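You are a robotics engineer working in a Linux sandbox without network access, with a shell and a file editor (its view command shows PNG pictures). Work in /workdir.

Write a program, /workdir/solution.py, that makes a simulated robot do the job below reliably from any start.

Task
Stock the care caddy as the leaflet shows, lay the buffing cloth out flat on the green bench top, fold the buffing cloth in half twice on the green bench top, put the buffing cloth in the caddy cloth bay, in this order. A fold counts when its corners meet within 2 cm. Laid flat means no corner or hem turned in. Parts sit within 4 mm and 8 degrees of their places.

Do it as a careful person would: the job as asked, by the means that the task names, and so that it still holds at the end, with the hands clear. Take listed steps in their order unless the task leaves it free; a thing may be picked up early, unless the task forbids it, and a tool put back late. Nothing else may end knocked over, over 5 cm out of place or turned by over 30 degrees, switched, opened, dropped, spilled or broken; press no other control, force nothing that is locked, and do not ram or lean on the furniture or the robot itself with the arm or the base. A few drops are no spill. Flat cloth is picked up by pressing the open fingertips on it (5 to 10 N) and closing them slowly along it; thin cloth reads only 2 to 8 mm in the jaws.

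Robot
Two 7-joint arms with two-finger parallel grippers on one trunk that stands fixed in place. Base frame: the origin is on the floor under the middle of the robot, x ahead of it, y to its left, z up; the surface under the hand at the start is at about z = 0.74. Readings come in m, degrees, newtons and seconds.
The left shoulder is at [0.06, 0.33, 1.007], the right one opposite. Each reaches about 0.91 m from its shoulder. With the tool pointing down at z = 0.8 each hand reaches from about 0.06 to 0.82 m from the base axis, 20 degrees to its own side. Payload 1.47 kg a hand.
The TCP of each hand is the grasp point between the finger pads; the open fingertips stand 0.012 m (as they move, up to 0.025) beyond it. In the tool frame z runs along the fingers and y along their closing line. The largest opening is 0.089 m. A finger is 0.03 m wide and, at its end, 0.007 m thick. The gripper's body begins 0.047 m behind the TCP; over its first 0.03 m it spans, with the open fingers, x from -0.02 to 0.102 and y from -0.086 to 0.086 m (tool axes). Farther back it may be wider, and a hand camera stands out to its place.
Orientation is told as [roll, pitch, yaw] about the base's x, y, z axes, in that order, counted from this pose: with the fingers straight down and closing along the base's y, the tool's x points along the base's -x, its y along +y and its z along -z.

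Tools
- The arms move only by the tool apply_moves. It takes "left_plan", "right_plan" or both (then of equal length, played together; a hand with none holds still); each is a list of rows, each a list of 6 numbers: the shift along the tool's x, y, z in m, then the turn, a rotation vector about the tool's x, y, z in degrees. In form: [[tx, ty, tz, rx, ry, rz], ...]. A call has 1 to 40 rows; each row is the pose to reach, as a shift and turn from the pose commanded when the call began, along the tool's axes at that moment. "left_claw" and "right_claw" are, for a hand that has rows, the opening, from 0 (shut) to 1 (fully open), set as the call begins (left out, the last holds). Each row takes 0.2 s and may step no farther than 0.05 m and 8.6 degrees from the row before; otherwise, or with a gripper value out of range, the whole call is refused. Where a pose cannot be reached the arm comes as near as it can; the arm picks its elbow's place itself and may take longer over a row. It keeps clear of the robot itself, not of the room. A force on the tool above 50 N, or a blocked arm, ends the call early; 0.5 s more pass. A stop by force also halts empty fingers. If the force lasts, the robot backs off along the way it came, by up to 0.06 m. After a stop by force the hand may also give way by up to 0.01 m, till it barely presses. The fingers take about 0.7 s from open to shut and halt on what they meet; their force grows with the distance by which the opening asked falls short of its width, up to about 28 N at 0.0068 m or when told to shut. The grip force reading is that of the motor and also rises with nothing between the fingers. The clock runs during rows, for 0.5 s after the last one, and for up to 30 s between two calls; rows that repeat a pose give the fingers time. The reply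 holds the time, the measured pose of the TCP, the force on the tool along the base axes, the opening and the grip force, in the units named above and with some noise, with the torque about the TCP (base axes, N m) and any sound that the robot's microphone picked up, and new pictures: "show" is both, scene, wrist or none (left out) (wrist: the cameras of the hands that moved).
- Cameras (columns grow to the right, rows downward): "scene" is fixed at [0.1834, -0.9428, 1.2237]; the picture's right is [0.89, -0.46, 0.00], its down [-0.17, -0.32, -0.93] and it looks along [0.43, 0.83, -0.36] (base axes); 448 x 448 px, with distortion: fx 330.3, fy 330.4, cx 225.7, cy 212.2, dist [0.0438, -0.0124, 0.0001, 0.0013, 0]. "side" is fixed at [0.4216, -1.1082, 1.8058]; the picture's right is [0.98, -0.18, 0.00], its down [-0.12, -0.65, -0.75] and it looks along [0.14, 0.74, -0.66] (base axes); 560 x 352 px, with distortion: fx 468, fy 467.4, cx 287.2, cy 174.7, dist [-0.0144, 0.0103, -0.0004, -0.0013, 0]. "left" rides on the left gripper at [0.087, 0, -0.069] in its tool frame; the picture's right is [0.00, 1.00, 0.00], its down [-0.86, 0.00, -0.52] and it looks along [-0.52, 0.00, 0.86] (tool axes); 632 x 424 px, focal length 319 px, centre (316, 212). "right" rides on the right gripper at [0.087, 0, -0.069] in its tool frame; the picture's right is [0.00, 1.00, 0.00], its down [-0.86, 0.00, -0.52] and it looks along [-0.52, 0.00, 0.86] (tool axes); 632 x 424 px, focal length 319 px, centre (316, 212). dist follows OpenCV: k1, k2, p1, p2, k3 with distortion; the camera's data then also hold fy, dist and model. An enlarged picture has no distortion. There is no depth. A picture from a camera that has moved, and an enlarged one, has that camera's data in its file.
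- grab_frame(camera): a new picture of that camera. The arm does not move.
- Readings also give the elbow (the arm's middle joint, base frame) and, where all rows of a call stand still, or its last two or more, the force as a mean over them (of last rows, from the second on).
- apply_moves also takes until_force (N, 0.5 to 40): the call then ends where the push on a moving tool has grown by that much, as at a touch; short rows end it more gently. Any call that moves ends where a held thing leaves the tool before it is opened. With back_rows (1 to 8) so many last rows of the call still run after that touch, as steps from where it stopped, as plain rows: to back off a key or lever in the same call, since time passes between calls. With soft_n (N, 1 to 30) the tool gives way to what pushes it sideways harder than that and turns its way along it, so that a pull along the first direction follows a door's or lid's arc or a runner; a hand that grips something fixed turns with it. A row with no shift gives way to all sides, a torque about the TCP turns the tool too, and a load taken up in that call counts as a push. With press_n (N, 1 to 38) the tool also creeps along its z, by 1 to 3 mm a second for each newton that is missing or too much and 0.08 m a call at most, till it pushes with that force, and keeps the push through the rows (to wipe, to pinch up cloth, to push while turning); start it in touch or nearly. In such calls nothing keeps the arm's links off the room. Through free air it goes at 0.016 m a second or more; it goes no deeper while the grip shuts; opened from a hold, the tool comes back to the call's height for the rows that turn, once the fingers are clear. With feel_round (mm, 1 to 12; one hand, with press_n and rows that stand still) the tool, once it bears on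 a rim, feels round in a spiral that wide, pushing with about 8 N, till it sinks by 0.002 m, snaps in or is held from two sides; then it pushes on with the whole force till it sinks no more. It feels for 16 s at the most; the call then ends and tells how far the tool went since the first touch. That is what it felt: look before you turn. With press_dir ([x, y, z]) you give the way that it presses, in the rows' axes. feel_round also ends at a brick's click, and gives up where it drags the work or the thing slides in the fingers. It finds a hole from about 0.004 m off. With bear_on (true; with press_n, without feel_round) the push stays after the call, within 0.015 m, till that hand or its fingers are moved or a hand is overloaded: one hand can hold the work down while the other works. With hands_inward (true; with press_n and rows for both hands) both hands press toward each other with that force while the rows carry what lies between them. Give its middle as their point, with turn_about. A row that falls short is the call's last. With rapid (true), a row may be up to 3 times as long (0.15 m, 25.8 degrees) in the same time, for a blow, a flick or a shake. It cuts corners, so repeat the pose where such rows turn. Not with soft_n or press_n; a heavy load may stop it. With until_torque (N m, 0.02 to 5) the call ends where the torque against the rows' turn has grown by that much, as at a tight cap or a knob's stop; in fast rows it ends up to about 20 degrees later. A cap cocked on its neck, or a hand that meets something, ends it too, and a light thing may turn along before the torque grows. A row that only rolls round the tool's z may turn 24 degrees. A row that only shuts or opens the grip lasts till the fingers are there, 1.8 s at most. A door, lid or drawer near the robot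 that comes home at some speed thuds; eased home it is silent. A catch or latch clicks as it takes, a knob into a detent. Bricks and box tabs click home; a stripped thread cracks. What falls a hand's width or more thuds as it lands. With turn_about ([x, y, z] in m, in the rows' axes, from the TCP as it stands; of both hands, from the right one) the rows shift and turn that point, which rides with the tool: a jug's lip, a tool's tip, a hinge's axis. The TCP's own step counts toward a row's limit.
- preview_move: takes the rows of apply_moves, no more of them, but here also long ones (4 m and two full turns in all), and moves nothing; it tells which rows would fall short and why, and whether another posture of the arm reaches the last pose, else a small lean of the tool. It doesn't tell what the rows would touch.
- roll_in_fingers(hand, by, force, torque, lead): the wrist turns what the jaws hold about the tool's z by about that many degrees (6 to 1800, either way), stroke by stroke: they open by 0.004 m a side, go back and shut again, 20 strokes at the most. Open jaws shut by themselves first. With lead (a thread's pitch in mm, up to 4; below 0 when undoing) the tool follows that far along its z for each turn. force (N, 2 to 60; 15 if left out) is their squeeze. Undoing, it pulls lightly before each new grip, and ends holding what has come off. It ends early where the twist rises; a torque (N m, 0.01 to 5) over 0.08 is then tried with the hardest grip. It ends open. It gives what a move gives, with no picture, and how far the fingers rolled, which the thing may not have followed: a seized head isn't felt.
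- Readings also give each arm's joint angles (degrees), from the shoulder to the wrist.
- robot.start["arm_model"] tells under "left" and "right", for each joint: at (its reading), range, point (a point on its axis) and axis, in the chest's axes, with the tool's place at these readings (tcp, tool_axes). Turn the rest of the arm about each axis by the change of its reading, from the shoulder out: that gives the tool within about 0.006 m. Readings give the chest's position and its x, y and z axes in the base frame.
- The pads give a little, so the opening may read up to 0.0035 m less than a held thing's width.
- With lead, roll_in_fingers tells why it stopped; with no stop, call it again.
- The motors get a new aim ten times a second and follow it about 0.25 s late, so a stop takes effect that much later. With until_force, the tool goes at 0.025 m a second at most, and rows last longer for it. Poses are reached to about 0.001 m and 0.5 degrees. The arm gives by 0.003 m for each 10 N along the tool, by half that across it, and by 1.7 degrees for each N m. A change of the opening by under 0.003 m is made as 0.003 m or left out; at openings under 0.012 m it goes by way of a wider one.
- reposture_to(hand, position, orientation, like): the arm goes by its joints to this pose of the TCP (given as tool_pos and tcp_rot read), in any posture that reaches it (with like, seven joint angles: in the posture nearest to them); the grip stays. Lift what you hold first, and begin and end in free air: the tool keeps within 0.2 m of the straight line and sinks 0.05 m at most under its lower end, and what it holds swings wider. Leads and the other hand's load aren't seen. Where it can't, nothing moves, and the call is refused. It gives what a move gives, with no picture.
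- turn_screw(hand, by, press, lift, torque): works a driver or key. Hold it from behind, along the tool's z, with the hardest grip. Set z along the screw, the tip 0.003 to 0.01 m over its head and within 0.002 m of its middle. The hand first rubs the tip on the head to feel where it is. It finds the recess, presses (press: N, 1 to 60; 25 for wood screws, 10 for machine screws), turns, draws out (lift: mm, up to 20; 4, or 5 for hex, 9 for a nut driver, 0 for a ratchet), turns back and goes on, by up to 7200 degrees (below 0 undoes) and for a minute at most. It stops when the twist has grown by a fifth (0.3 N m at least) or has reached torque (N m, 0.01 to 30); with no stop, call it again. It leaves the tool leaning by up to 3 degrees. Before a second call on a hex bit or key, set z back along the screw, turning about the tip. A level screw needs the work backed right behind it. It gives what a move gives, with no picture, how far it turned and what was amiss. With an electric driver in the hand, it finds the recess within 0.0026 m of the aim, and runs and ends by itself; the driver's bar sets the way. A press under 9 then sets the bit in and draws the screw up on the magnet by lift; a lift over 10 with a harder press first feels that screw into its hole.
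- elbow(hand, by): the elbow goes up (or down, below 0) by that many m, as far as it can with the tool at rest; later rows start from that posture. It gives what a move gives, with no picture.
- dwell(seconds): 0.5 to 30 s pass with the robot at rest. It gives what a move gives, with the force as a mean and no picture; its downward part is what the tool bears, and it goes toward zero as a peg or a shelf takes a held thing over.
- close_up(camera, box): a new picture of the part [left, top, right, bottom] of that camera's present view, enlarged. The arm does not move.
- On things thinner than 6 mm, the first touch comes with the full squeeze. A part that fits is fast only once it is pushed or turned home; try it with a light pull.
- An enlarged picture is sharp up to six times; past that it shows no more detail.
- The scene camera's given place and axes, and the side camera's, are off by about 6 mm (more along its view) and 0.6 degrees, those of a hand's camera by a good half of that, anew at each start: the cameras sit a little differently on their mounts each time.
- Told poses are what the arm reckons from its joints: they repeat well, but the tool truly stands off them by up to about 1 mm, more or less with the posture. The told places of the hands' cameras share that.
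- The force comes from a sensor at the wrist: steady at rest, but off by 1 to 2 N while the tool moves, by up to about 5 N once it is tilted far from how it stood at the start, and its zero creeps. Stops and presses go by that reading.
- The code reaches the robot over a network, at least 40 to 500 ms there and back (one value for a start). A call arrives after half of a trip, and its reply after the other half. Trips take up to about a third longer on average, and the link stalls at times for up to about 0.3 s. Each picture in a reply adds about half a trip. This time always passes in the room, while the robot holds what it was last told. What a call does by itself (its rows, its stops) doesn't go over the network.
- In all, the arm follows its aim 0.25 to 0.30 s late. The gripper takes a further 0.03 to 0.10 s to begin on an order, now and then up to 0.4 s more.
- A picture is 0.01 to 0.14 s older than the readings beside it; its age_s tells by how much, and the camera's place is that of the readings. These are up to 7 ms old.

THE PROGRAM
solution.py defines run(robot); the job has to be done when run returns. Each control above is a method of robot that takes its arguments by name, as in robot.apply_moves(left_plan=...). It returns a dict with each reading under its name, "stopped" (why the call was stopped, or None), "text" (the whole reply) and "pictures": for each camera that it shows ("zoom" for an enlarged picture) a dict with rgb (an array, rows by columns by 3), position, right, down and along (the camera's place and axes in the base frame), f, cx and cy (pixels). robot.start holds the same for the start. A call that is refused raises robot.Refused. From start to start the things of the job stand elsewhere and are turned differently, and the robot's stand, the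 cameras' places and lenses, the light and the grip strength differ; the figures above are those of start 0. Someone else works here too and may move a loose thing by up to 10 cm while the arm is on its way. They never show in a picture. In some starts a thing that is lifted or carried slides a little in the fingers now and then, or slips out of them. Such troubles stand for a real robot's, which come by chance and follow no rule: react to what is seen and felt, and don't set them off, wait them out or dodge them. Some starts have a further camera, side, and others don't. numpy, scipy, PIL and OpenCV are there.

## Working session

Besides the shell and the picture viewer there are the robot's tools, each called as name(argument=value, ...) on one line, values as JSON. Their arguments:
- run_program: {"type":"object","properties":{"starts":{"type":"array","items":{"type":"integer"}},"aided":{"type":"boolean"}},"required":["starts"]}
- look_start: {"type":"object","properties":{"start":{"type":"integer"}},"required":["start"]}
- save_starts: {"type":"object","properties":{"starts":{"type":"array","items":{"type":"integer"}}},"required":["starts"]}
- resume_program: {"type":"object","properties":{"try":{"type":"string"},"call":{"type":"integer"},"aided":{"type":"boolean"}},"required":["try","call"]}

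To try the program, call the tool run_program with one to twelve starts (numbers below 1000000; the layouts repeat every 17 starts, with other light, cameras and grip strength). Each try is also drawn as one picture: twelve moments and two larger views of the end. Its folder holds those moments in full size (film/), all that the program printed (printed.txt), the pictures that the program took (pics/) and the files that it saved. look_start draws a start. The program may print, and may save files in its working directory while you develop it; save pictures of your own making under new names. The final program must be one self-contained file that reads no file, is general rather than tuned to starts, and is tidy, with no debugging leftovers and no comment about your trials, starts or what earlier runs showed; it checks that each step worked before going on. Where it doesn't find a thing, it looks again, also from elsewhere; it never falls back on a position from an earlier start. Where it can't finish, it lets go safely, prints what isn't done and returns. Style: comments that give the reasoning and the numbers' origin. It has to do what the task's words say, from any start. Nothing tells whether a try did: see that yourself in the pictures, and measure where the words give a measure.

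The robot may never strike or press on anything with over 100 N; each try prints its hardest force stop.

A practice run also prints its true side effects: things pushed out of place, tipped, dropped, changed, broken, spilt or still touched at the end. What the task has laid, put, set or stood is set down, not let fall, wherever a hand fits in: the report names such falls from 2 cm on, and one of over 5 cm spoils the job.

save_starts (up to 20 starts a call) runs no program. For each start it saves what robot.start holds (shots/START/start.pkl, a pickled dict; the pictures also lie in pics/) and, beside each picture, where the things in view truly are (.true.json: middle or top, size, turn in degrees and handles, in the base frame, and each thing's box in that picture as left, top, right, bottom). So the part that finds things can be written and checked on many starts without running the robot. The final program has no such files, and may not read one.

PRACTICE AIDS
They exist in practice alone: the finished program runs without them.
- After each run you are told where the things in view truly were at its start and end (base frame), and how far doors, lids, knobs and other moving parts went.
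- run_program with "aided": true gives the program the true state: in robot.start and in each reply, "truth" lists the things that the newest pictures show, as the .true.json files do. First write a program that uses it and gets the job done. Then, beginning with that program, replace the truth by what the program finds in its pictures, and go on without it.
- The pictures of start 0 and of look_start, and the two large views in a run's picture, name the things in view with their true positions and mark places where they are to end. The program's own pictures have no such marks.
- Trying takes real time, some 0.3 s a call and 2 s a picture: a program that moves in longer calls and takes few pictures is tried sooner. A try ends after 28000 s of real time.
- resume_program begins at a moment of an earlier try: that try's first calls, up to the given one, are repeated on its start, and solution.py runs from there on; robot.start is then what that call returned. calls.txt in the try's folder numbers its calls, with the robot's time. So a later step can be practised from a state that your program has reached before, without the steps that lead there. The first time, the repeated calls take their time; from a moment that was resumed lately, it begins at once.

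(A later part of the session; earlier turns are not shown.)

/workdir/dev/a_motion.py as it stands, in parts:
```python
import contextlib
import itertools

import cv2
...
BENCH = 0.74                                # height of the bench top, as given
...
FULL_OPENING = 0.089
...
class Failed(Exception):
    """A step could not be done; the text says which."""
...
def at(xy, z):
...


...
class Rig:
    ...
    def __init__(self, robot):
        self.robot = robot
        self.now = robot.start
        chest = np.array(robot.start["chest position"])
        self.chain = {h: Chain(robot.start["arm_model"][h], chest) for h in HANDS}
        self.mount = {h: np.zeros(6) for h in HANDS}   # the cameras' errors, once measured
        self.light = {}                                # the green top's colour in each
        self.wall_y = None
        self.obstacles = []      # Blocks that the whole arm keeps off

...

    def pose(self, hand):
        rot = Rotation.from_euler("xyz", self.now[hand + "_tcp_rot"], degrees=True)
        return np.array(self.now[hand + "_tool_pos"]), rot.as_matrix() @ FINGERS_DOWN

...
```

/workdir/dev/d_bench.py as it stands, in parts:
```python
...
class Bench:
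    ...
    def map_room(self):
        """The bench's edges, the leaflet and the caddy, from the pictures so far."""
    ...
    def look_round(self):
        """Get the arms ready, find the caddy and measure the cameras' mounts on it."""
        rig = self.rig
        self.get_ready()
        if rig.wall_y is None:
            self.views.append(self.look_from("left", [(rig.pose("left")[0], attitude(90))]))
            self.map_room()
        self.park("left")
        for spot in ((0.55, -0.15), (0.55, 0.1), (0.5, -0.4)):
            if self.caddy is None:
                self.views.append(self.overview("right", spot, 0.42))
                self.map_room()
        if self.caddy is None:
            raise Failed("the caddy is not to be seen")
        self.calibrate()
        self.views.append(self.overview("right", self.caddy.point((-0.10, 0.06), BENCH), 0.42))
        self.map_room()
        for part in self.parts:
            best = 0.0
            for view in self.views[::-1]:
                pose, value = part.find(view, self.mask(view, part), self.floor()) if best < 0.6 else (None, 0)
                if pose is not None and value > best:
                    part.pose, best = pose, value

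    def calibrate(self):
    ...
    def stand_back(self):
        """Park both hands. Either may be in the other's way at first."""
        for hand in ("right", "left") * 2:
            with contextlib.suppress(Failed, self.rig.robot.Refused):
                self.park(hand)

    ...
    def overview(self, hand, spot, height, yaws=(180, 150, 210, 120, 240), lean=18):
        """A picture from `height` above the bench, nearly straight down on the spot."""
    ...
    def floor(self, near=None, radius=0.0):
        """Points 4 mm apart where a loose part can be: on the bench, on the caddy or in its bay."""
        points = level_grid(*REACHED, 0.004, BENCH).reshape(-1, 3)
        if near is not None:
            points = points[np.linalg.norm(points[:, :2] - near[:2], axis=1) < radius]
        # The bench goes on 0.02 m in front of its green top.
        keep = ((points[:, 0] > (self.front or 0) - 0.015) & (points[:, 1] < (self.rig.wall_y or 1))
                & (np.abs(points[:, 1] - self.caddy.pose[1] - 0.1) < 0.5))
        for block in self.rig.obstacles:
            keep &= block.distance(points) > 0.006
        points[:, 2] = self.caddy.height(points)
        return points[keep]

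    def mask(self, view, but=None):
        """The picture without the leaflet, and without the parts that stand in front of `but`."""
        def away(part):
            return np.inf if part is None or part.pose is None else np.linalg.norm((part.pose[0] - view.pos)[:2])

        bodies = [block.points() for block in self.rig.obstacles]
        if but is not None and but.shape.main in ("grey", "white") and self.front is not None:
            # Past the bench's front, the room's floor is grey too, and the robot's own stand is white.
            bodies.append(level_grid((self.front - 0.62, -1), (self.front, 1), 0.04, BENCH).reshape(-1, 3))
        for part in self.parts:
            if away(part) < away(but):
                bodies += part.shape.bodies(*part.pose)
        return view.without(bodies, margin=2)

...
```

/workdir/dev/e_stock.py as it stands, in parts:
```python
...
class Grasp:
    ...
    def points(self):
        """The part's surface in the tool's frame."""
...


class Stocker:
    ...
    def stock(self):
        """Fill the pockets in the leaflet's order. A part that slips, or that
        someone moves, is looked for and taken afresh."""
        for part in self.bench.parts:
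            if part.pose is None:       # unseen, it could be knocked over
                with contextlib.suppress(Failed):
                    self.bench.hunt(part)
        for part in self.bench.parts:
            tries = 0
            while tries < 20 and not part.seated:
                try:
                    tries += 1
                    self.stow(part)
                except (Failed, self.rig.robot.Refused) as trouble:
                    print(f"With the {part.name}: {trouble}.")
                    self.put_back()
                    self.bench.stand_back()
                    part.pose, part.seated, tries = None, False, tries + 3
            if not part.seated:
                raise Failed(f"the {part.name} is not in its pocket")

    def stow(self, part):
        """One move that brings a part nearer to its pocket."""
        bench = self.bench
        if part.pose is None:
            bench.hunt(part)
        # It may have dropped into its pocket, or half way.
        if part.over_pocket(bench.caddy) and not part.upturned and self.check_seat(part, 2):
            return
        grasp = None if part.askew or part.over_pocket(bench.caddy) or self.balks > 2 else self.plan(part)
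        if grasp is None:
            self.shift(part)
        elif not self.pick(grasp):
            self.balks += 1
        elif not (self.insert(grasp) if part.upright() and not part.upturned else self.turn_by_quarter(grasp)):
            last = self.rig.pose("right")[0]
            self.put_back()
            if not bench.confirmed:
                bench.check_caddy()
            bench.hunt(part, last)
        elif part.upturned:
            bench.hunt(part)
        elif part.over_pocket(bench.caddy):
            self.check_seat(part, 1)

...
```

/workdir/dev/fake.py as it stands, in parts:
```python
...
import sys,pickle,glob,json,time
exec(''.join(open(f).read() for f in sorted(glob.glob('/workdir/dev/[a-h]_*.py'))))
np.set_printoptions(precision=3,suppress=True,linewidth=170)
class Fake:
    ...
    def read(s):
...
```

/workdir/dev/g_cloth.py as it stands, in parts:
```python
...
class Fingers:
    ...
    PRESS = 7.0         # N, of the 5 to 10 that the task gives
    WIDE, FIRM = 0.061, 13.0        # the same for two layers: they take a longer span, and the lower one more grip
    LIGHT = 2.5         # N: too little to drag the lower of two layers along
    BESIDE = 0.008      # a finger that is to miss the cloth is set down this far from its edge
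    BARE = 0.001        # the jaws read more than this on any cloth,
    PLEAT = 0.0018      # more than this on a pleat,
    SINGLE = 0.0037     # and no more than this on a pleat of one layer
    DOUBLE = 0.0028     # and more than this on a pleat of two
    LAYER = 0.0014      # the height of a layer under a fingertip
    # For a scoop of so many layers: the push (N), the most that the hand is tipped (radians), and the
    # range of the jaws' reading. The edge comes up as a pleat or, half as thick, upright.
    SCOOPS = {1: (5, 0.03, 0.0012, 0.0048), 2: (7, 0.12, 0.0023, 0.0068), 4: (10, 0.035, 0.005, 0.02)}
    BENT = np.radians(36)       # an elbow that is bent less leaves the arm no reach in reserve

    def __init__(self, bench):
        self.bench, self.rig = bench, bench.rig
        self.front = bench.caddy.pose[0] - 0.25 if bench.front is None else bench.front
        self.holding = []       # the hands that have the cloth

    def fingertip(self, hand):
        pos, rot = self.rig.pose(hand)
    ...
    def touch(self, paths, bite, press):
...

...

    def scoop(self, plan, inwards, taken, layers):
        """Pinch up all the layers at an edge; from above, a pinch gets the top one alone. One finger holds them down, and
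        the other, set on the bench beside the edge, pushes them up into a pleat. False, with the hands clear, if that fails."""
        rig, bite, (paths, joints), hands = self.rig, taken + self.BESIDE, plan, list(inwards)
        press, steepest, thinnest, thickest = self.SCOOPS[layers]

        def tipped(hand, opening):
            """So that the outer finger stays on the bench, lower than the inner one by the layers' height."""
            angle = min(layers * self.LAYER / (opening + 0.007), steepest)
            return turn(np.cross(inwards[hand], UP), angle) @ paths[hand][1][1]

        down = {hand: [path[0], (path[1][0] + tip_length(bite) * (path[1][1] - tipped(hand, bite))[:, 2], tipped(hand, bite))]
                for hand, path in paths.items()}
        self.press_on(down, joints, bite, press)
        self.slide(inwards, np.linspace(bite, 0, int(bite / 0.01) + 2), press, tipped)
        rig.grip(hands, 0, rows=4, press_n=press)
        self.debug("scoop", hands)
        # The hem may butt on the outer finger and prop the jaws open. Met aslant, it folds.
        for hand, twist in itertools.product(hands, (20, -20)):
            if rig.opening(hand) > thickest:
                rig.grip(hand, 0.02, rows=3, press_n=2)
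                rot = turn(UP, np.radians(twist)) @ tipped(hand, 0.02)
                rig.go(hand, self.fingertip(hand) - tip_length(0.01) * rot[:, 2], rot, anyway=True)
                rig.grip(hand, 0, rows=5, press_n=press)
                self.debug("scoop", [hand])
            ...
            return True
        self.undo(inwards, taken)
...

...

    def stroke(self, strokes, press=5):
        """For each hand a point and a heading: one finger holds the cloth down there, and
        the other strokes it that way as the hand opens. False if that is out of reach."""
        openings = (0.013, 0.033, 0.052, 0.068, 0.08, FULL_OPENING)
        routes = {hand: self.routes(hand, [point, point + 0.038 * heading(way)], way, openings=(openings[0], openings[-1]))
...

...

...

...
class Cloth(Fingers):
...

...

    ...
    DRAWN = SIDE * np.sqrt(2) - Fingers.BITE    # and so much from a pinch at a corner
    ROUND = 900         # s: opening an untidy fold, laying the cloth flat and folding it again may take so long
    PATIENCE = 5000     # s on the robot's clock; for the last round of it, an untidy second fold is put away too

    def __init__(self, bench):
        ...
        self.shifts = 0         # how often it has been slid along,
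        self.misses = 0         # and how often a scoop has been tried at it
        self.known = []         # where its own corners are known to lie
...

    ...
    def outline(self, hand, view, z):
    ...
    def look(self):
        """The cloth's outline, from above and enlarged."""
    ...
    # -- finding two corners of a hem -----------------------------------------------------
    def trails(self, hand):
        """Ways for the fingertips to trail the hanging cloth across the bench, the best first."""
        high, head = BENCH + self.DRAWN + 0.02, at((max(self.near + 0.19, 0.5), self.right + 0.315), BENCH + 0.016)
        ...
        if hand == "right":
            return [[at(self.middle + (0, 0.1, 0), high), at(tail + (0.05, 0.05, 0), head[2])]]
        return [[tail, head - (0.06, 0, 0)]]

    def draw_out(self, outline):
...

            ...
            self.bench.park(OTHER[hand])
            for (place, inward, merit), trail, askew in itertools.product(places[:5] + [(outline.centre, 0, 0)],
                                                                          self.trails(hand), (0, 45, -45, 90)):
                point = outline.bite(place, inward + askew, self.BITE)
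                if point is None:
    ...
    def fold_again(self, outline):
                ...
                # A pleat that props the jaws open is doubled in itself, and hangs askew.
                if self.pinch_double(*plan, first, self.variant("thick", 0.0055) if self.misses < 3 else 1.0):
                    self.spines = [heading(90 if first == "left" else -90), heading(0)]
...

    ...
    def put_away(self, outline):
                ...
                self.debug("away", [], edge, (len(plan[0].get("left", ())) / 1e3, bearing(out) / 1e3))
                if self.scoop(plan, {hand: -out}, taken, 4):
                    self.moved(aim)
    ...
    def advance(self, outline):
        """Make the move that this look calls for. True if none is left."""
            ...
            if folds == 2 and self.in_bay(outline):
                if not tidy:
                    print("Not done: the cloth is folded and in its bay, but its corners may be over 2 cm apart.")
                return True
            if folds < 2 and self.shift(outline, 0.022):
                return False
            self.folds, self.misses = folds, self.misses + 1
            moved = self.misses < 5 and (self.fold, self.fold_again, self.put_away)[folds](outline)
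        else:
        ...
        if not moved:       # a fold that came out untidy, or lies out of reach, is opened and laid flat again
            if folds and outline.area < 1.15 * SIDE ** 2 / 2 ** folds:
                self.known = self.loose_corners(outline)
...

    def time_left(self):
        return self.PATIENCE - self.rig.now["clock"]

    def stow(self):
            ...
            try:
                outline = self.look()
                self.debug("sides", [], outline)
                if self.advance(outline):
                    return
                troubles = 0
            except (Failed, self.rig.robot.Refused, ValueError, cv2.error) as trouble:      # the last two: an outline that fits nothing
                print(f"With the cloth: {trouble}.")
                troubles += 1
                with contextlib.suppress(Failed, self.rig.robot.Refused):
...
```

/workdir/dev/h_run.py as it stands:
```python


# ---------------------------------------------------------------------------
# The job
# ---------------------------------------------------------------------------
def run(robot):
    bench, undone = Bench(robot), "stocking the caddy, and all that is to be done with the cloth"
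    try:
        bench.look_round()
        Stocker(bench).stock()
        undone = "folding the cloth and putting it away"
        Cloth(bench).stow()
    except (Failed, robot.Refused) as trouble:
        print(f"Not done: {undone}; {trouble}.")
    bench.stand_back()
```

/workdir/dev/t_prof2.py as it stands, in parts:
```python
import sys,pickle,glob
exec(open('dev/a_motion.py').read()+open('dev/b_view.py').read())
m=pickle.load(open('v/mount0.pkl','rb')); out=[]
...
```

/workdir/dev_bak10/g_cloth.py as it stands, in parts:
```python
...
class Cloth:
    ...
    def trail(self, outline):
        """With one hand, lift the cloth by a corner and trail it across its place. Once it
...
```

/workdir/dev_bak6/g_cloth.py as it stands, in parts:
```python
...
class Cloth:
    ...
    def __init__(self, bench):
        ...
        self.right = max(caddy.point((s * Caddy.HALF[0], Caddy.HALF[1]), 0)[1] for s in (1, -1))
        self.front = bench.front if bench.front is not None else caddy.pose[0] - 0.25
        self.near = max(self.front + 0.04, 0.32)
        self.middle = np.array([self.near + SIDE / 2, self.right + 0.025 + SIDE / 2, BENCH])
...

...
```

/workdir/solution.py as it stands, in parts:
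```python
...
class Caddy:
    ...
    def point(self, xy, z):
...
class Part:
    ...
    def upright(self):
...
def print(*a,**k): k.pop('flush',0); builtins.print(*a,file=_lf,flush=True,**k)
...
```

```bash
cd /workdir; rm -rf fin; mkdir fin; cp dev/[a-h]_*.py dev/ed.py fin/; cd fin; cat ed.py
python3 - <<'E'
import re,glob
for f in glob.glob('[a-h]_*.py'):
    s=open(f).read()
    s=''.join(l for l in s.splitlines(True) if not re.match(r'\s*(self|bench)\.debug',l))
    s=s.replace('self.variant("thick", 0.0055)','0.0055')
    open(f,'w').write(s)
def sub(f,a,b):
    s=open(f).read(); assert s.count(a)==1,(f,a,s.count(a)); open(f,'w').write(s.replace(a,b))
sub('a_motion.py','import contextlib\nimport itertools\n','''"""Stocks the care caddy as its leaflet shows, then lays the buffing cloth flat, folds it twice and puts it in the bay.

All is found in the hand cameras' pictures. The parts are fitted there as known shapes, and set into their pockets
by sight and touch. The cloth is looked at after every move, and that look decides the next one: a fold that came
out untidy is opened and made again. Lengths are in m, in the base frame unless a comment says otherwise.
"""
import contextlib
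import itertools
import time
''')
sub('a_motion.py','''        self.now = robot.start
''','''        self.now = robot.start
        self.began = time.time()
        # What a step may end in. The last two come from a picture that fits nothing.
        self.troubles = (Failed, robot.Refused, ValueError, cv2.error)
''')
sub('a_motion.py','''    def pose(self, hand):
''','''    def report(self, text):
        print(f"{self.now['clock']:.0f} s: {text}", flush=True)

    def pose(self, hand):
''')
sub('d_bench.py','''        self.views.append(self.overview("right", self.caddy.point((-0.10, 0.06), BENCH), 0.42))
        self.map_room()
''','''        self.views.append(self.overview("right", self.caddy.point((-0.10, 0.06), BENCH), 0.42))
        self.map_room()
        for spot in ((0.35, 0.0), (0.35, -0.3)):
            if self.front is None:
                self.views.append(self.overview("right", spot, 0.42))
                self.map_room()
        if self.front is None:
            raise Failed("the bench's front edge is not to be seen")
''')
sub('d_bench.py','contextlib.suppress(Failed, self.rig.robot.Refused)','contextlib.suppress(*self.rig.troubles)')
sub('d_bench.py','(points[:, 0] > (self.front or 0) - 0.015)','(points[:, 0] > self.front - 0.015)')
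sub('d_bench.py',' and self.front is not None:\n            # Past',':\n            # Past')
sub('e_stock.py','''                except (Failed, self.rig.robot.Refused) as trouble:
                    print(f"With the {part.name}: {trouble}.")
''','''                except self.rig.troubles as trouble:
                    self.rig.report(f"With the {part.name}: {trouble}.")
''')
sub('e_stock.py','''                raise Failed(f"the {part.name} is not in its pocket")
''','''                raise Failed(f"the {part.name} is not in its pocket")
            self.rig.report(f"The {part.name} is in its pocket.")
''')
sub('e_stock.py','''            last = self.rig.pose("right")[0]
''','''            self.rig.report(f"The {part.name} has slid in the jaws, slipped out or not gone home; it is taken afresh.")
            last = self.rig.pose("right")[0]
''')
g='g_cloth.py'
sub(g,'''    # For a scoop of so many layers: the push (N), the most that the hand is tipped (radians), and the
    # range of the jaws' reading. The edge comes up as a pleat or, half as thick, upright.
    SCOOPS = {1: (5, 0.03, 0.0012, 0.0048), 2: (7, 0.12, 0.0023, 0.0068), 4: (10, 0.035, 0.005, 0.02)}
''','')
sub(g,'''    LAYER = 0.0014      # the height of a layer under a fingertip
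''','''    THICKEST = 0.0055   # but no more than this, unless the pleat is doubled in itself
    LAYER = 0.0014      # the height of a layer under a fingertip
''')
sub(g,'first, 0.0055 if','first, self.THICKEST if')
sub(g,'''        self.front = bench.caddy.pose[0] - 0.25 if bench.front is None else bench.front
''','''        self.front = bench.front
''')
sub(g,'''    def scoop(self, plan, inwards, taken, layers):
        """Pinch up all the layers at an edge;''','''    def scoop(self, plan, inwards, taken):
        """Pinch up all four layers at an edge;''')
sub(g,'''        press, steepest, thinnest, thickest = self.SCOOPS[layers]
''','''        # The most push that the task gives; the edge comes up as a pleat of eight layers or, half as thick, upright.
        press, thinnest, thickest = 10, 0.005, 0.02
''')
sub(g,'min(layers * self.LAYER / (opening + 0.007), steepest)','min(4 * self.LAYER / (opening + 0.007), 0.035)')
sub(g,'self.scoop(plan, {hand: -out}, taken, 4)','self.scoop(plan, {hand: -out}, taken)')
sub(g,'def stroke(self, strokes, press=5):','def stroke(self, strokes):')
sub(g,'openings = (0.013, 0.033, 0.052, 0.068, 0.08, FULL_OPENING)','press, openings = 5, (0.013, 0.033, 0.052, 0.068, 0.08, FULL_OPENING)')
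sub(g,'''    def trails(self, hand):
        """Ways for the fingertips to trail the hanging cloth across the bench, the best first."""''','''    def trail(self, hand):
        """From where to where the fingertips go to trail the hanging cloth across the bench."""''')
sub(g,'return [[at(self.middle + (0, 0.1, 0), high), at(tail + (0.05, 0.05, 0), head[2])]]','return [at(self.middle + (0, 0.1, 0), high), at(tail + (0.05, 0.05, 0), head[2])]')
sub(g,'return [[tail, head - (0.06, 0, 0)]]','return [tail, head - (0.06, 0, 0)]')
sub(g,'''            for (place, inward, merit), trail, askew in itertools.product(places[:5] + [(outline.centre, 0, 0)],
                                                                          self.trails(hand), (0, 45, -45, 90)):
''','''            trail = self.trail(hand)
            for (place, inward, merit), askew in itertools.product(places[:5] + [(outline.centre, 0, 0)], (0, 45, -45, 90)):
''')
sub(g,'''    ROUND = 900         # s: opening an untidy fold, laying the cloth flat and folding it again may take so long
    PATIENCE = 5000     # s on the robot's clock; for the last round of it, an untidy second fold is put away too
''','''    # The program is cut off after 28000 s of real time, so it ends well before that. In its last
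    # round it puts an untidy second fold away too, as there would be no time to make it again.
    PATIENCE = 7300     # s of real time
    ROUND = 900         # s: opening an untidy fold, laying the cloth flat and folding it again takes about so long
''')
sub(g,'return self.PATIENCE - self.rig.now["clock"]','return self.PATIENCE - (time.time() - self.rig.began)')
sub(g,'# and how often a scoop has been tried at it','# and how often it has been reached for in vain')
sub(g,'''                if not tidy:
                    print("Not done: the cloth is folded and in its bay, but its corners may be over 2 cm apart.")
''','''                self.rig.report("The cloth lies folded in its bay." if tidy else
                                "Not done: the cloth is folded and in its bay, but its corners may be over 2 cm apart.")
''')
sub(g,'''            self.folds, self.misses = folds, self.misses + 1
''','''            self.rig.report(f"The cloth lies {('flat', 'folded once', 'folded twice')[folds]} on the bench.")
            self.folds, self.misses = folds, self.misses + 1
''')
sub(g,'''            if folds and outline.area < 1.15''','''            if folds:
                self.rig.report(f"Fold {folds} is {'out of reach' if tidy else 'untidy'}; the cloth is laid out afresh.")
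            if folds and outline.area < 1.15''')
sub(g,'''                outline = self.look()
                if self.advance(outline):
''','''                if self.advance(self.look()):
''')
sub(g,'''            except (Failed, self.rig.robot.Refused, ValueError, cv2.error) as trouble:      # the last two: an outline that fits nothing
                print(f"With the cloth: {trouble}.")
''','''            except self.rig.troubles as trouble:
                self.rig.report(f"With the cloth: {trouble}.")
''')
sub(g,'contextlib.suppress(Failed, self.rig.robot.Refused)','contextlib.suppress(*self.rig.troubles)')
sub('h_run.py','''    except (Failed, robot.Refused) as trouble:
        print(f"Not done''','''    except bench.rig.troubles as trouble:
        bench.rig.report(f"Not done''')
E
cat [a-h]_*.py > ../solution.py; cd ..; python3 -m py_compile solution.py; wc -l solution.py; grep -n "debug\|variant\|print(" solution.py; grep -n "self.front\b" fin/d_bench.py; cat dev/fake.py
```

```text
def sub(f,a,b,n=1):
    f='/workdir/dev/'+f; s=open(f).read(); assert s.count(a)==1 or (n==0 and s.count(a)),(f,s.count(a),a); open(f,'w').write(s.replace(a,b))
2965 solution.py
254:        print(f"{self.now['clock']:.0f} s: {text}", flush=True)
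16:        self.caddy = self.leaflet = self.front = None
25:        self.front = self.front if front is None else front
59:            if self.front is None:
62:        if self.front is None:
170:        keep = ((points[:, 0] > self.front - 0.015) & (points[:, 1] < (self.rig.wall_y or 1))
185:            bodies.append(level_grid((self.front - 0.62, -1), (self.front, 1), 0.04, BENCH).reshape(-1, 3))
259:        points = level_grid((self.front + 0.05, self.caddy.pose[1] - 0.2),
264:                      + [points[:, 0] - self.front, cdist(points, cloth).min(1, initial=1) - 0.01], 0)
# kinematic stand-in for the robot, for trying plans offline
import sys,pickle,glob,json,time
exec(''.join(open(f).read() for f in sorted(glob.glob('/workdir/dev/[a-h]_*.py'))))
np.set_printoptions(precision=3,suppress=True,linewidth=170)
class Fake:
    def __init__(s,n):
        s.start=pickle.load(open(f'/workdir/shots/{n}/start.pkl','rb')); s.T={}
        for f in glob.glob(f'/workdir/shots/{n}/pics/*.true.json'):
            for t in json.load(open(f))['things']: s.T[t['name']]=t
        s.ch={h:Chain(s.start['arm_model'][h],np.array(s.start['chest position'])) for h in HANDS}
        s.q={h:np.radians(s.start[h+'_joint angles']) for h in HANDS}; s.w={h:0.089 for h in HANDS}; s.t=0; s.rep=0
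    def read(s):
        r=dict(stopped=None,text='',clock=s.t)
        for h in HANDS:
            p,R=s.ch[h].forward(s.q[h])[:2]
            r.update({h+'_tool_pos':p.tolist(),h+'_tcp_rot':Rotation.from_matrix(R@FINGERS_DOWN).as_euler('xyz',degrees=True).tolist(),h+'_joint angles':np.degrees(s.q[h]).tolist(),h+'_gripper_width':max(s.w[h],getattr(s,"least",0.007)),h+'_wrist_force':[0,0,0]})
        return r
    def apply_moves(s,**k):
        for h in HANDS:
            if h+'_plan' in k:
                p,R=s.ch[h].forward(s.q[h])[:2]; rows=k[h+'_plan']
                if k.get('until_force')==2.0: rows=rows[:3]
                for row in rows:
                    q=s.ch[h].solve(s.q[h],p+R@row[:3],R@Rotation.from_rotvec(row[3:],degrees=True).as_matrix(),rounds=20); s.q[h]=s.q[h] if q is None else q
                if h+'_claw' in k: s.w[h]=k[h+'_claw']*0.089
        s.t+=0.2*len(rows)+0.7
        return s.read()
    def reposture_to(s,hand,position,orientation,like):
        s.q[hand]=np.radians(like); s.t+=2; s.rep+=1; return s.read()
def setup(n):
    r=Fake(n); b=Bench(r); g=b.rig; c=r.T['care caddy']['centre']; b.caddy=Caddy([c[0],c[1],0]); b.front=c[0]-0.254; g.wall_y=c[1]+0.667
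    for p in b.parts: p.pose=p.seat(b.caddy); p.seated=True
    b.get_ready()
    b.park('left'); return r,b,g
```

```bash
cd /workdir; cat fin/b_view.py fin/f_cloth.py
```

```text
# ---------------------------------------------------------------------------
# Pictures
# ---------------------------------------------------------------------------
# Each camera has its own cast and brightness, so pictures are scaled till the
# green top has this colour. The paints are ranges of hue (degrees), saturation
# and brightness after that, measured on the things and widened for shadows.
GREEN_TOP = np.array([0.6, 1.0, 0.8], np.float32)
PAINTS = {
    "green": ((128, 172), (0.16, 0.72), (0.20, 1.9)),
    "wood": ((18, 42), (0.38, 0.70), (0.45, 2.3)),
    "orange": ((16, 39), (0.60, 1.00), (0.55, 9.0)),
    "yellow": ((37.5, 62), (0.55, 1.00), (0.45, 9.0)),
    "red": ((-15, 19), (0.62, 1.00), (0.30, 9.0)),
    "blue": ((198, 230), (0.40, 1.00), (0.35, 9.0)),
    "emerald": ((66, 156), (0.63, 1.00), (0.30, 2.2)),     # glossy: over wood it turns olive
    "grey": ((172, 260), (0.04, 0.40), (0.25, 2.1)),
    "paper": ((-30, 330), (0.00, 0.20), (1.05, 9.0)),
    "white": ((-30, 330), (0.00, 0.26), (0.60, 9.0)),
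    "black": ((-30, 330), (0.00, 1.00), (0.00, 1.25)),
}


class View:
    """A picture with its camera. `mount` is how the hand camera truly sits
    against its told place: a shift (m) and a turn (radians) in its own axes.
    `light` is the green top's colour in this camera, if already known."""

    def __init__(self, picture, mount=np.zeros(6), light=None, spare_light=None):
        self.rgb = np.ascontiguousarray(picture["rgb"])
        self.f, self.middle = picture["f"], np.array([picture["cx"], picture["cy"]])
        axes = np.column_stack([picture["right"], picture["down"], picture["along"]])
        self.told = np.array(picture["position"]), Rotation.from_matrix(axes).as_matrix()
        self.seat(mount)
        smooth = cv2.GaussianBlur(self.rgb.astype(np.float32), (0, 0), 0.8)    # against the grain
        if light is None:
            hue, saturation, value = cv2.split(cv2.cvtColor(smooth, cv2.COLOR_RGB2HSV))
            green = (hue > 115) & (hue < 180) & (saturation > 0.25) & (value > 40)
            light = np.median(smooth[green], 0) if green.mean() > 0.05 else spare_light
        self.light = light
        self.smooth = smooth / 115 if light is None else smooth / light * GREEN_TOP
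        self.hue, self.saturation, self.value = cv2.split(cv2.cvtColor(self.smooth, cv2.COLOR_RGB2HSV))
        self.hue[self.hue > 330] -= 360
        self.log = np.log(self.smooth + 0.2)               # in this, edges in shadow count as much
        self.free = np.ones(self.hue.shape, np.float32)    # 0 where the hand hides the room
        self.painted = {}

    def paint(self, name):
        """1 where the picture has that colour, else 0."""
        if name not in self.painted:
            mask, hue = self.free > 0, self.hue
            if name == "yellow" and self.paint("wood").mean() > 0.01:       # a cast shifts it along with the wood's hue of 30
                hue = hue + 30 - np.median(hue[self.paint("wood") > 0])
            for channel, (low, high) in zip((hue, self.saturation, self.value), PAINTS[name]):
                mask &= (channel >= low) & (channel <= high)
            if name == "black":                # a glossy cap's top mirrors the lamp as grey
                mask &= (self.value < 0.75) | (self.saturation < 0.25)
            if name in ("black", "white"):     # as against the green top in shadow, or worn pale
                mask &= (self.hue < 128) | (self.hue > 172) | (self.saturation < 0.2) | (self.value < 0.2)
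            self.painted[name] = mask.astype(np.float32)
        return self.painted[name]

    def edges(self):
        """How sharply the colour changes at each pixel; all strong edges count alike."""
        slopes = np.dstack([cv2.Sobel(self.log, cv2.CV_32F, dx, 1 - dx, scale=0.125) for dx in (0, 1)])
        return np.minimum(np.linalg.norm(slopes, axis=2), 0.08)

    def without(self, bodies, margin=3, base=None):
        """A copy of `free` (or base) with these convex point sets blotted out."""
        mask = (self.free if base is None else base).copy()
        for points in bodies:
            rays = points - self.pos        # those that are nearly square to the camera's axis would project too far out
            points = points[rays @ self.axes[:, 2] > 0.1 * np.linalg.norm(rays, axis=1)]
            if len(points) > 2:
                hull = cv2.convexHull(self.project(points).round().astype(np.int32))
                cv2.fillConvexPoly(mask, hull, 0)
                if margin:
                    cv2.polylines(mask, [hull], True, 0, 2 * margin)
        return mask

    def seat(self, mount):
        pos, axes = self.told
        self.pos = pos + axes @ mount[:3]
        self.axes = axes @ Rotation.from_rotvec(mount[3:]).as_matrix()

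    def project(self, points):
        local = (np.asarray(points) - self.pos) @ self.axes
        return self.f * local[..., :2] / np.maximum(local[..., 2:], 1e-3) + self.middle - 0.5

    def onto(self, pixels, z):
        """Where the rays through these pixels meet the level z."""
        flat = (np.asarray(pixels, float) + 0.5 - self.middle) / self.f
        rays = np.concatenate([flat, np.ones(flat.shape[:-1] + (1,))], -1) @ self.axes.T
        return self.pos + rays * (z - self.pos[2]) / rays[..., 2:]

    def inside(self, pixels, border=0):
        height, width = self.rgb.shape[:2]
        return ((pixels[..., 0] >= border) & (pixels[..., 0] <= width - 1 - border)
                & (pixels[..., 1] >= border) & (pixels[..., 1] <= height - 1 - border))

    @staticmethod
    def sample(image, pixels):
        """The image's values at these pixels (any shape), 0 outside."""
        flat = np.asarray(pixels, np.float32).reshape(-1, 2)
        padded = np.vstack([flat, np.zeros((1000 - len(flat) % 1000, 2), np.float32)]).reshape(-1, 1000, 2)
        values = cv2.remap(image, np.clip(padded, -9, 9000), None, cv2.INTER_LINEAR)
        return values.reshape((-1,) + image.shape[2:])[:len(flat)].reshape(
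            pixels.shape[:-1] + image.shape[2:])


def hand_view(rig, hand, reply=None):
    """A new picture of that hand's camera (or the reply's), with the fingers blotted out."""
    reply = reply or rig.call("grab_frame", camera=hand)
    if "zoom" in reply["pictures"]:         # an enlarged picture is exposed on its own
        view = View(reply["pictures"]["zoom"], rig.mount[hand], spare_light=rig.light.get(hand))
    else:
        view = View(reply["pictures"][hand], rig.mount[hand], rig.light.get(hand))
        rig.light[hand] = view.light
    pos, rot = rig.pose(hand)
    fingers = [pos + box_points(box, 0.02) @ rot.T for box in hand_boxes(rig.opening(hand))[:10]]
    # Until the camera's mount is measured, the fingers may stand 12 px off.
    view.free = view.without(fingers, margin=4 if rig.mount[hand].any() else 14)
    return view


def climb(score, start, steps, rounds=3):
    """Local search for the best score; `score` takes many rows of parameters at once."""
    offsets = np.indices([3] * len(start)).reshape(len(start), -1).T - 1
    offsets = offsets[np.argsort(np.abs(offsets).sum(1))]      # staying put wins a tie
    best, steps = np.array(start, float), np.array(steps, float)
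    while rounds:
        values = score(best + offsets * steps)
        best = best + offsets[np.argmax(values)] * steps
        if np.argmax(values) == 0:
            steps, rounds = steps / 2, rounds - 1
    return best, float(values.max())


def placed(poses, local):
    """Local points put at many level poses (rows of x, y, yaw in radians)."""
    poses = np.asarray(poses, np.float32)
    local = np.asarray(local, np.float32)
    cos, sin = np.cos(poses[..., 2:]), np.sin(poses[..., 2:])
    x = poses[..., :1] + cos * local[:, 0] - sin * local[:, 1]
    y = poses[..., 1:2] + sin * local[:, 0] + cos * local[:, 1]
    return np.stack([x, y, np.broadcast_to(local[:, 2], x.shape)], -1)


def share(view, image, points, least=0.25):
    """For each row of points, the mean of `image` over those in sight; too
    few in sight count as that many, which lowers the result."""
    pixels = view.project(points)
    seen = view.sample(view.free, pixels)
    return (view.sample(image, pixels) * seen).sum(-1) / np.maximum(seen.sum(-1), least * seen.shape[-1])


def level_grid(low, high, cell, z):
    """Points of a level grid; the first index runs along x, the second along y."""
    cell = np.broadcast_to(cell, 2)
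    x, y = np.meshgrid(*(np.arange(low[i], high[i], cell[i]) for i in (0, 1)), indexing="ij")
    return np.stack([x, y, np.full_like(x, z)], -1)


def edge_pixels(view, points):
    """Pixels and unit normals of edges, each given as a point and a second one along it."""
    pixels = view.project(points[:, 0])
    along = view.project(points[:, 1]) - pixels
    normals = np.stack([along[:, 1], -along[:, 0]], 1)
    return pixels, normals / np.maximum(np.linalg.norm(normals, axis=1, keepdims=True), 1e-9)


def find_edges(view, image, points, outward, reach, signed=True):
    """Look for a step in `image` across a model's outline. `points` lie on the
    outline, `outward` points off it. Gives, for each point, the step's pixel,
    the outline's normal in the picture and the step's strength (0: none).
    A signed step has to rise outward; else any change of colour counts."""
    pixels, normals = edge_pixels(view, points)
    off = view.project(points[:, 0] + 0.001 * outward) - pixels
    normals *= np.where((normals * off).sum(1) < 0, -1, 1)[:, None]
    offsets = np.arange(-reach - 1, reach + 1.01, 0.5)
    lines = pixels[:, None] + offsets[:, None] * normals[:, None]
    profile = view.sample(image, lines)
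    slope = profile[:, 2:] - profile[:, :-2]
    slope = slope if signed else np.linalg.norm(slope, axis=-1)
    # Of two like steps the nearer is preferred.
    best = np.argmax((slope * (1 - 0.4 * (offsets[1:-1] / (reach + 1)) ** 2))[:, 1:-1], axis=1) + 1
    index = np.arange(len(best))
    before, peak, after = (slope[index, best + k] for k in (-1, 0, 1))
    shift = np.clip(0.25 * (after - before) / np.maximum(2 * peak - before - after, 1e-6), -0.5, 0.5)
    seen = view.inside(lines[:, 0], 1) & view.inside(lines[:, -1], 1) & (peak >= before) & (peak >= after)
    found = pixels + (offsets[best + 1] + shift)[:, None] * normals
    return found, normals, np.where(seen, np.maximum(peak, 0), 0)


def circle_outline(centre, radius, count):
    """Points on a level circle (each with a second one a little along it), and their outward directions."""
    angles = np.arange(count) * 2 * np.pi / count
    out = np.stack([np.cos(angles), np.sin(angles), np.zeros(count)], 1)
    points = np.asarray(centre) + radius * out
    return np.stack([points, points + 0.001 * np.cross(UP, out)], 1), out


def line_outline(start, end, outward, count):
    start, end = np.asarray(start, float), np.asarray(end, float)
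    points = start + np.linspace(0.1, 0.9, count)[:, None] * (end - start)
    return np.stack([points, points + 0.001 * unit(end - start)], 1), np.tile(outward, (count, 1))


def joined(parts):
    return np.concatenate([p[0] for p in parts]), np.concatenate([p[1] for p in parts])


# ---------------------------------------------------------------------------
# The cloth as seen from above
# ---------------------------------------------------------------------------
SIDE = 0.294        # the cloth is a square of this side (measured in pictures)


def cross2(a, b):
    return a[..., 0] * b[..., 1] - a[..., 1] * b[..., 0]


class Tip:
    """A point that sticks out of the outline. `inward` halves its angle, and
    `merit` is near 1 for one of the cloth's own corners that lies flat and alone."""

    def __init__(self, point, inward, merit):
        self.point, self.inward, self.merit = point, inward, merit


class Outline:
    """The cloth's outline on the level z: `points` run round it 1 mm apart, counter-clockwise."""

    CELL = 0.001

    def __init__(self, view, pixels, mask, z):
        self.view, self.pixels, self.z = view, pixels, z
        self.sight = cv2.erode(mask, np.ones((5, 5)), borderValue=0)
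        rim = max(cv2.findContours(pixels, cv2.RETR_EXTERNAL, cv2.CHAIN_APPROX_NONE)[0], key=len)[:, 0]
        self.whole = view.sample(self.sight, rim).min() > 0.5
        points = ndimage.gaussian_filter1d(view.onto(rim, z)[:, :2], 1.0, axis=0, mode="wrap")
        self.area = cross2(points, np.roll(points, -1, 0)).sum() / 2
        points, self.area = points[::1 if self.area > 0 else -1], abs(self.area)
        closed = np.vstack([points, points[:1]])
        run = np.r_[0, np.cumsum(np.linalg.norm(np.diff(closed, axis=0), axis=1))]
        steps = np.arange(0, run[-1], self.CELL)
        self.points = np.stack([np.interp(steps, run, closed[:, i]) for i in (0, 1)], 1)
        self.middle = at((self.points.min(0) + self.points.max(0)) / 2, z)
        moments = cv2.moments(self.points.astype(np.float32) * 1000)
        self.centre = np.array([moments["m10"] / moments["m00"] / 1000, moments["m01"] / moments["m00"] / 1000, z])

    @staticmethod
    def orange(view, saturation):
        """The pixels that are orange and that saturated. Where the red is over-exposed, orange turns yellow and pale."""
        glare = view.rgb[..., 0] > 250
        return (view.hue > 14) & (view.hue < 43 + 15 * glare) & (view.saturation > saturation - 0.12 * glare)

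    @staticmethod
    def paint(view, mask, wood):
        """The cloth's pixels, or None. Its rounded edges shine pale, so the orange is grown by a little
        into whatever is redder than green. The caddy's `wood` has the same hue, but not half the colour."""
        red, green, blue = cv2.split(view.smooth)
        orange = Outline.orange(view, 0.52) & (mask > 0.5)
        pure = orange & Outline.orange(view, 0.8) & (red - blue > 0.8)
        if not pure.any():
            return None
        colour = (red - blue) / np.median((red - blue)[pure])
        orange &= (colour > 0.2) & (~wood | (Outline.orange(view, 0.7) & (colour > 0.55)))
        orange = cv2.morphologyEx(orange.astype(np.uint8), cv2.MORPH_OPEN, np.ones((3, 3)))
        reach = 2 * int(view.f / 110) + 1
        pixels = orange | (cv2.dilate(orange, np.ones((reach, reach))) & (red > 1.1 * green) & (colour > 0.1) & (mask > 0.5) & ~wood)
        pixels = cv2.morphologyEx(pixels, cv2.MORPH_CLOSE, np.ones((reach, reach)))     # over the shade in a crease
        count, labels, stats, _ = cv2.connectedComponentsWithStats(pixels)
        if count < 2 or stats[1:, cv2.CC_STAT_AREA].max() < (view.f / 15) ** 2:
            return None
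        return ndimage.binary_fill_holes(labels == 1 + np.argmax(stats[1:, cv2.CC_STAT_AREA])).astype(np.uint8)

    def covers(self, points):
        return self.view.sample(self.pixels.astype(np.float32), self.view.project(points))

    def bite(self, point, closing, opening):
        """The place nearest to the point where fingers that close along that heading
        stand wholly on the cloth (they are 7 mm thick and 30 mm wide); or None."""
        along, across = (opening / 2 + 0.011) * heading(closing), heading(closing + 90)
        probes = np.array([a * along + b * across for a, b in
                           ((1, 0.005), (1, -0.005), (-1, 0.005), (-1, -0.005), (0, 0.015), (0, -0.015))])
        places = at(point, self.z) + level_grid((-0.07, -0.07), (0.07, 0.07), 0.0015, 0).reshape(-1, 3)
        places = places[self.covers(places[:, None] + probes).min(1) > 0.5]
        return places[np.argmin(np.linalg.norm(places - point, axis=1))] if len(places) else None

    def creased(self, point, radius=0.018):
        """The share of the cloth round this point that is a hem or crease lying over other cloth. There
        the brightness changes by over 3 % in a millimetre; on smooth cloth by half that at most."""
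        patch = self.view.project(point + level_grid((-radius,) * 2, (radius,) * 2, 0.0005, 0))
        bright = cv2.GaussianBlur(self.view.sample(self.view.log, patch)[..., :2].mean(2), (0, 0), 1.4)
        inner = cv2.erode(self.view.sample(self.pixels, patch), cv2.getStructuringElement(cv2.MORPH_ELLIPSE, (13, 13)))
        return ((np.hypot(*np.gradient(bright)) > 0.015) * inner).sum() / max(inner.sum(), 400)

    def seams(self):
        """The points (0.7 mm apart) where a hem or a ridge shows within the outline. A hem is a line of 1 to 2 mm
        that is a few per cent darker or paler; summed over 20 mm, it stands well out of the grain."""
        cell = 0.0007
        grid = level_grid(self.points.min(0), self.points.max(0), cell, self.z)
        pixels = self.view.project(grid)
        inside = self.view.sample(self.pixels * self.sight, pixels) > 0.99
        depth = cv2.distanceTransform(np.pad(inside, 1).astype(np.uint8), cv2.DIST_L2, 3)[1:-1, 1:-1] * cell
        bright = self.view.sample(self.view.log, pixels)[..., :2].mean(2)
        inner = (depth > 0.003).astype(np.float32)
        fine, coarse = (cv2.GaussianBlur(bright * inner, (0, 0), s) / (cv2.GaussianBlur(inner, (0, 0), s) + 1e-6) for s in (1, 3))
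        normals = np.array([heading(angle) for angle in range(0, 180, 12)])
        offsets, lines = np.indices((31, 31)).transpose(1, 2, 0) - 15, []
        for normal in normals[:, :2]:
            kernel = np.exp(-(offsets @ normal) ** 2 / 1.2 - cross2(offsets, normal) ** 2 / 128)
            lines.append(np.abs(cv2.filter2D((fine - coarse) * inner, -1, kernel / kernel.sum())))
        strength = np.max(lines, 0) * (depth > 0.006)
        grain = np.median(strength[depth > 0.006])
        labels, count = ndimage.label(strength > 2.1 * grain, np.ones((3, 3)))
        found = np.r_[False, ndimage.maximum(strength, labels, np.arange(1, count + 1)) > 3.2 * grain][labels]
        return grid[found]

    def flaps(self):
        """Where a hem may lie turned in, the likeliest first: near each corner and the middle of each side, a point
        0.018 m within the seams there (room for two fingertips), and the heading outward across them."""
        seams, flaps = self.seams(), []
        corners = np.c_[cv2.boxPoints(cv2.minAreaRect(self.points.astype(np.float32))), np.full(4, self.z)]
        for site, radius in [(c, 0.1) for c in corners] + [(m, 0.075) for m in (corners + np.roll(corners, 1, 0)) / 2]:
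            near = seams[np.linalg.norm(seams - site, axis=1) < radius]
            if len(near) > 200:
                middle = near.mean(0)
                along, way = np.linalg.svd(near - middle, full_matrices=False)[2][:2]
                way *= np.sign(way @ (middle - self.centre))
                lane = near[np.abs((near - middle) @ along) < 0.018] - middle
                if len(lane):
                    flaps.append((len(near) * radius ** 3, middle + (np.percentile(lane @ way, 3) - 0.018) * way, bearing(way)))
        return [flap for _, *flap in sorted(flaps, key=lambda f: -f[0])]

    def tips(self):
        """Every bulge of the outline. An own corner has straight hems that meet sharply at a
        right angle, and no crease close by; where a fold ends, the outline is rounded."""
        points, count = self.points, len(self.points)
        back, ahead = np.roll(points, 9, 0) - points, np.roll(points, -9, 0) - points
        angles = np.degrees(np.arctan2(cross2(ahead, back), (ahead * back).sum(1))) % 360
        sharpest = (angles == ndimage.minimum_filter1d(angles, 17, mode="wrap")) & (angles < 152)
        tips = []
        clear = self.view.sample(self.sight, self.view.project(np.c_[points, np.full(count, self.z)])) > 0.99
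        for i in np.flatnonzero(sharpest & ndimage.minimum_filter1d(clear, 21, mode="wrap")):
            ways, feet, bends = [], [], []
            for sense in (1, -1):
                hem = points[(i + sense * np.arange(3, 20)) % count]
                _, spread, axes = np.linalg.svd(hem - hem.mean(0))
                ways.append(axes[0] * np.sign(axes[0] @ (hem[-1] - hem[0])))
                feet.append(hem.mean(0))
                bends.append(spread[1] / np.sqrt(len(hem)))
            angle = np.degrees(np.arctan2(cross2(*ways), ways[0] @ ways[1])) % 360
            inward = at(turn(UP, np.radians(angle / 2))[:2, :2] @ ways[0], 0)
            meet = feet[0] + ways[0] * cross2(feet[1] - feet[0], ways[1]) / max(cross2(*ways), 0.2)
            blunt = np.linalg.norm(points - meet, axis=1).min()
            creased = self.creased(at(points[i], self.z) + 0.018 * inward)
            merit = np.exp(-((angle - 90) / 25) ** 2 - (max(blunt - 0.0012, 0) / 0.0015) ** 2
                           - (max(bends) / 0.0008) ** 2 - (creased / 0.15) ** 2)
            tips.append(Tip(at(meet if blunt < 0.003 else points[i], self.z), inward, merit))
        return tips

    def middles(self):
        """The middles of the quadrangle's sides; each lies before the corner of the same number."""
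        corners = self.quadrangle()[0]
        return (corners + np.roll(corners, 1, 0)) / 2

    def side(self, way):
        """The middle of the quadrangle's side that faces that way, and its outward normal."""
        corners, middles = self.quadrangle()[0], self.middles()
        i = np.argmax(middles @ way)
        return at(middles[i], BENCH), unit(np.cross(corners[i] - corners[i - 1], UP))

    def quadrangle(self):
        """The four corners of the quadrangle that follows the outline best, in its
        order, and how far from it the outline strays at most."""
        hull = cv2.convexHull(self.points.astype(np.float32))
        corners = cv2.boxPoints(cv2.minAreaRect(hull)).astype(float)
        corners = corners[::1 if cross2(corners[1] - corners[0], corners[2] - corners[1]) > 0 else -1]
        for _ in range(3):
            ways = np.array([unit(b - a) for a, b in zip(corners, np.roll(corners, -1, 0))])
            nearest = np.argmin(np.abs(cross2(ways, self.points[:, None] - corners)), 1)
            if np.bincount(nearest, minlength=4).min() < 20:
                return np.c_[corners, np.full(4, self.z)], 1.0
            lines = [cv2.fitLine(self.points[nearest == k].astype(np.float32) * 1000, cv2.DIST_HUBER, 0, 0.01, 0.01)[:, 0]
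                     for k in range(4)]
            corners = np.array([a[2:] + a[:2] * cross2(b[2:] - a[2:], b[:2]) / cross2(a[:2], b[:2])
                                for a, b in zip(np.roll(lines, 1, 0), lines)], float) / 1000
        ways = np.array([unit(b - a) for a, b in zip(corners, np.roll(corners, -1, 0))])
        stray = np.abs(cross2(ways, self.points[:, None] - corners)).min(1).max()
        missing = np.linalg.norm(self.points[:, None] - corners, axis=2).min(0).max()
        return np.c_[corners, np.full(4, self.z)], max(stray, missing)
```

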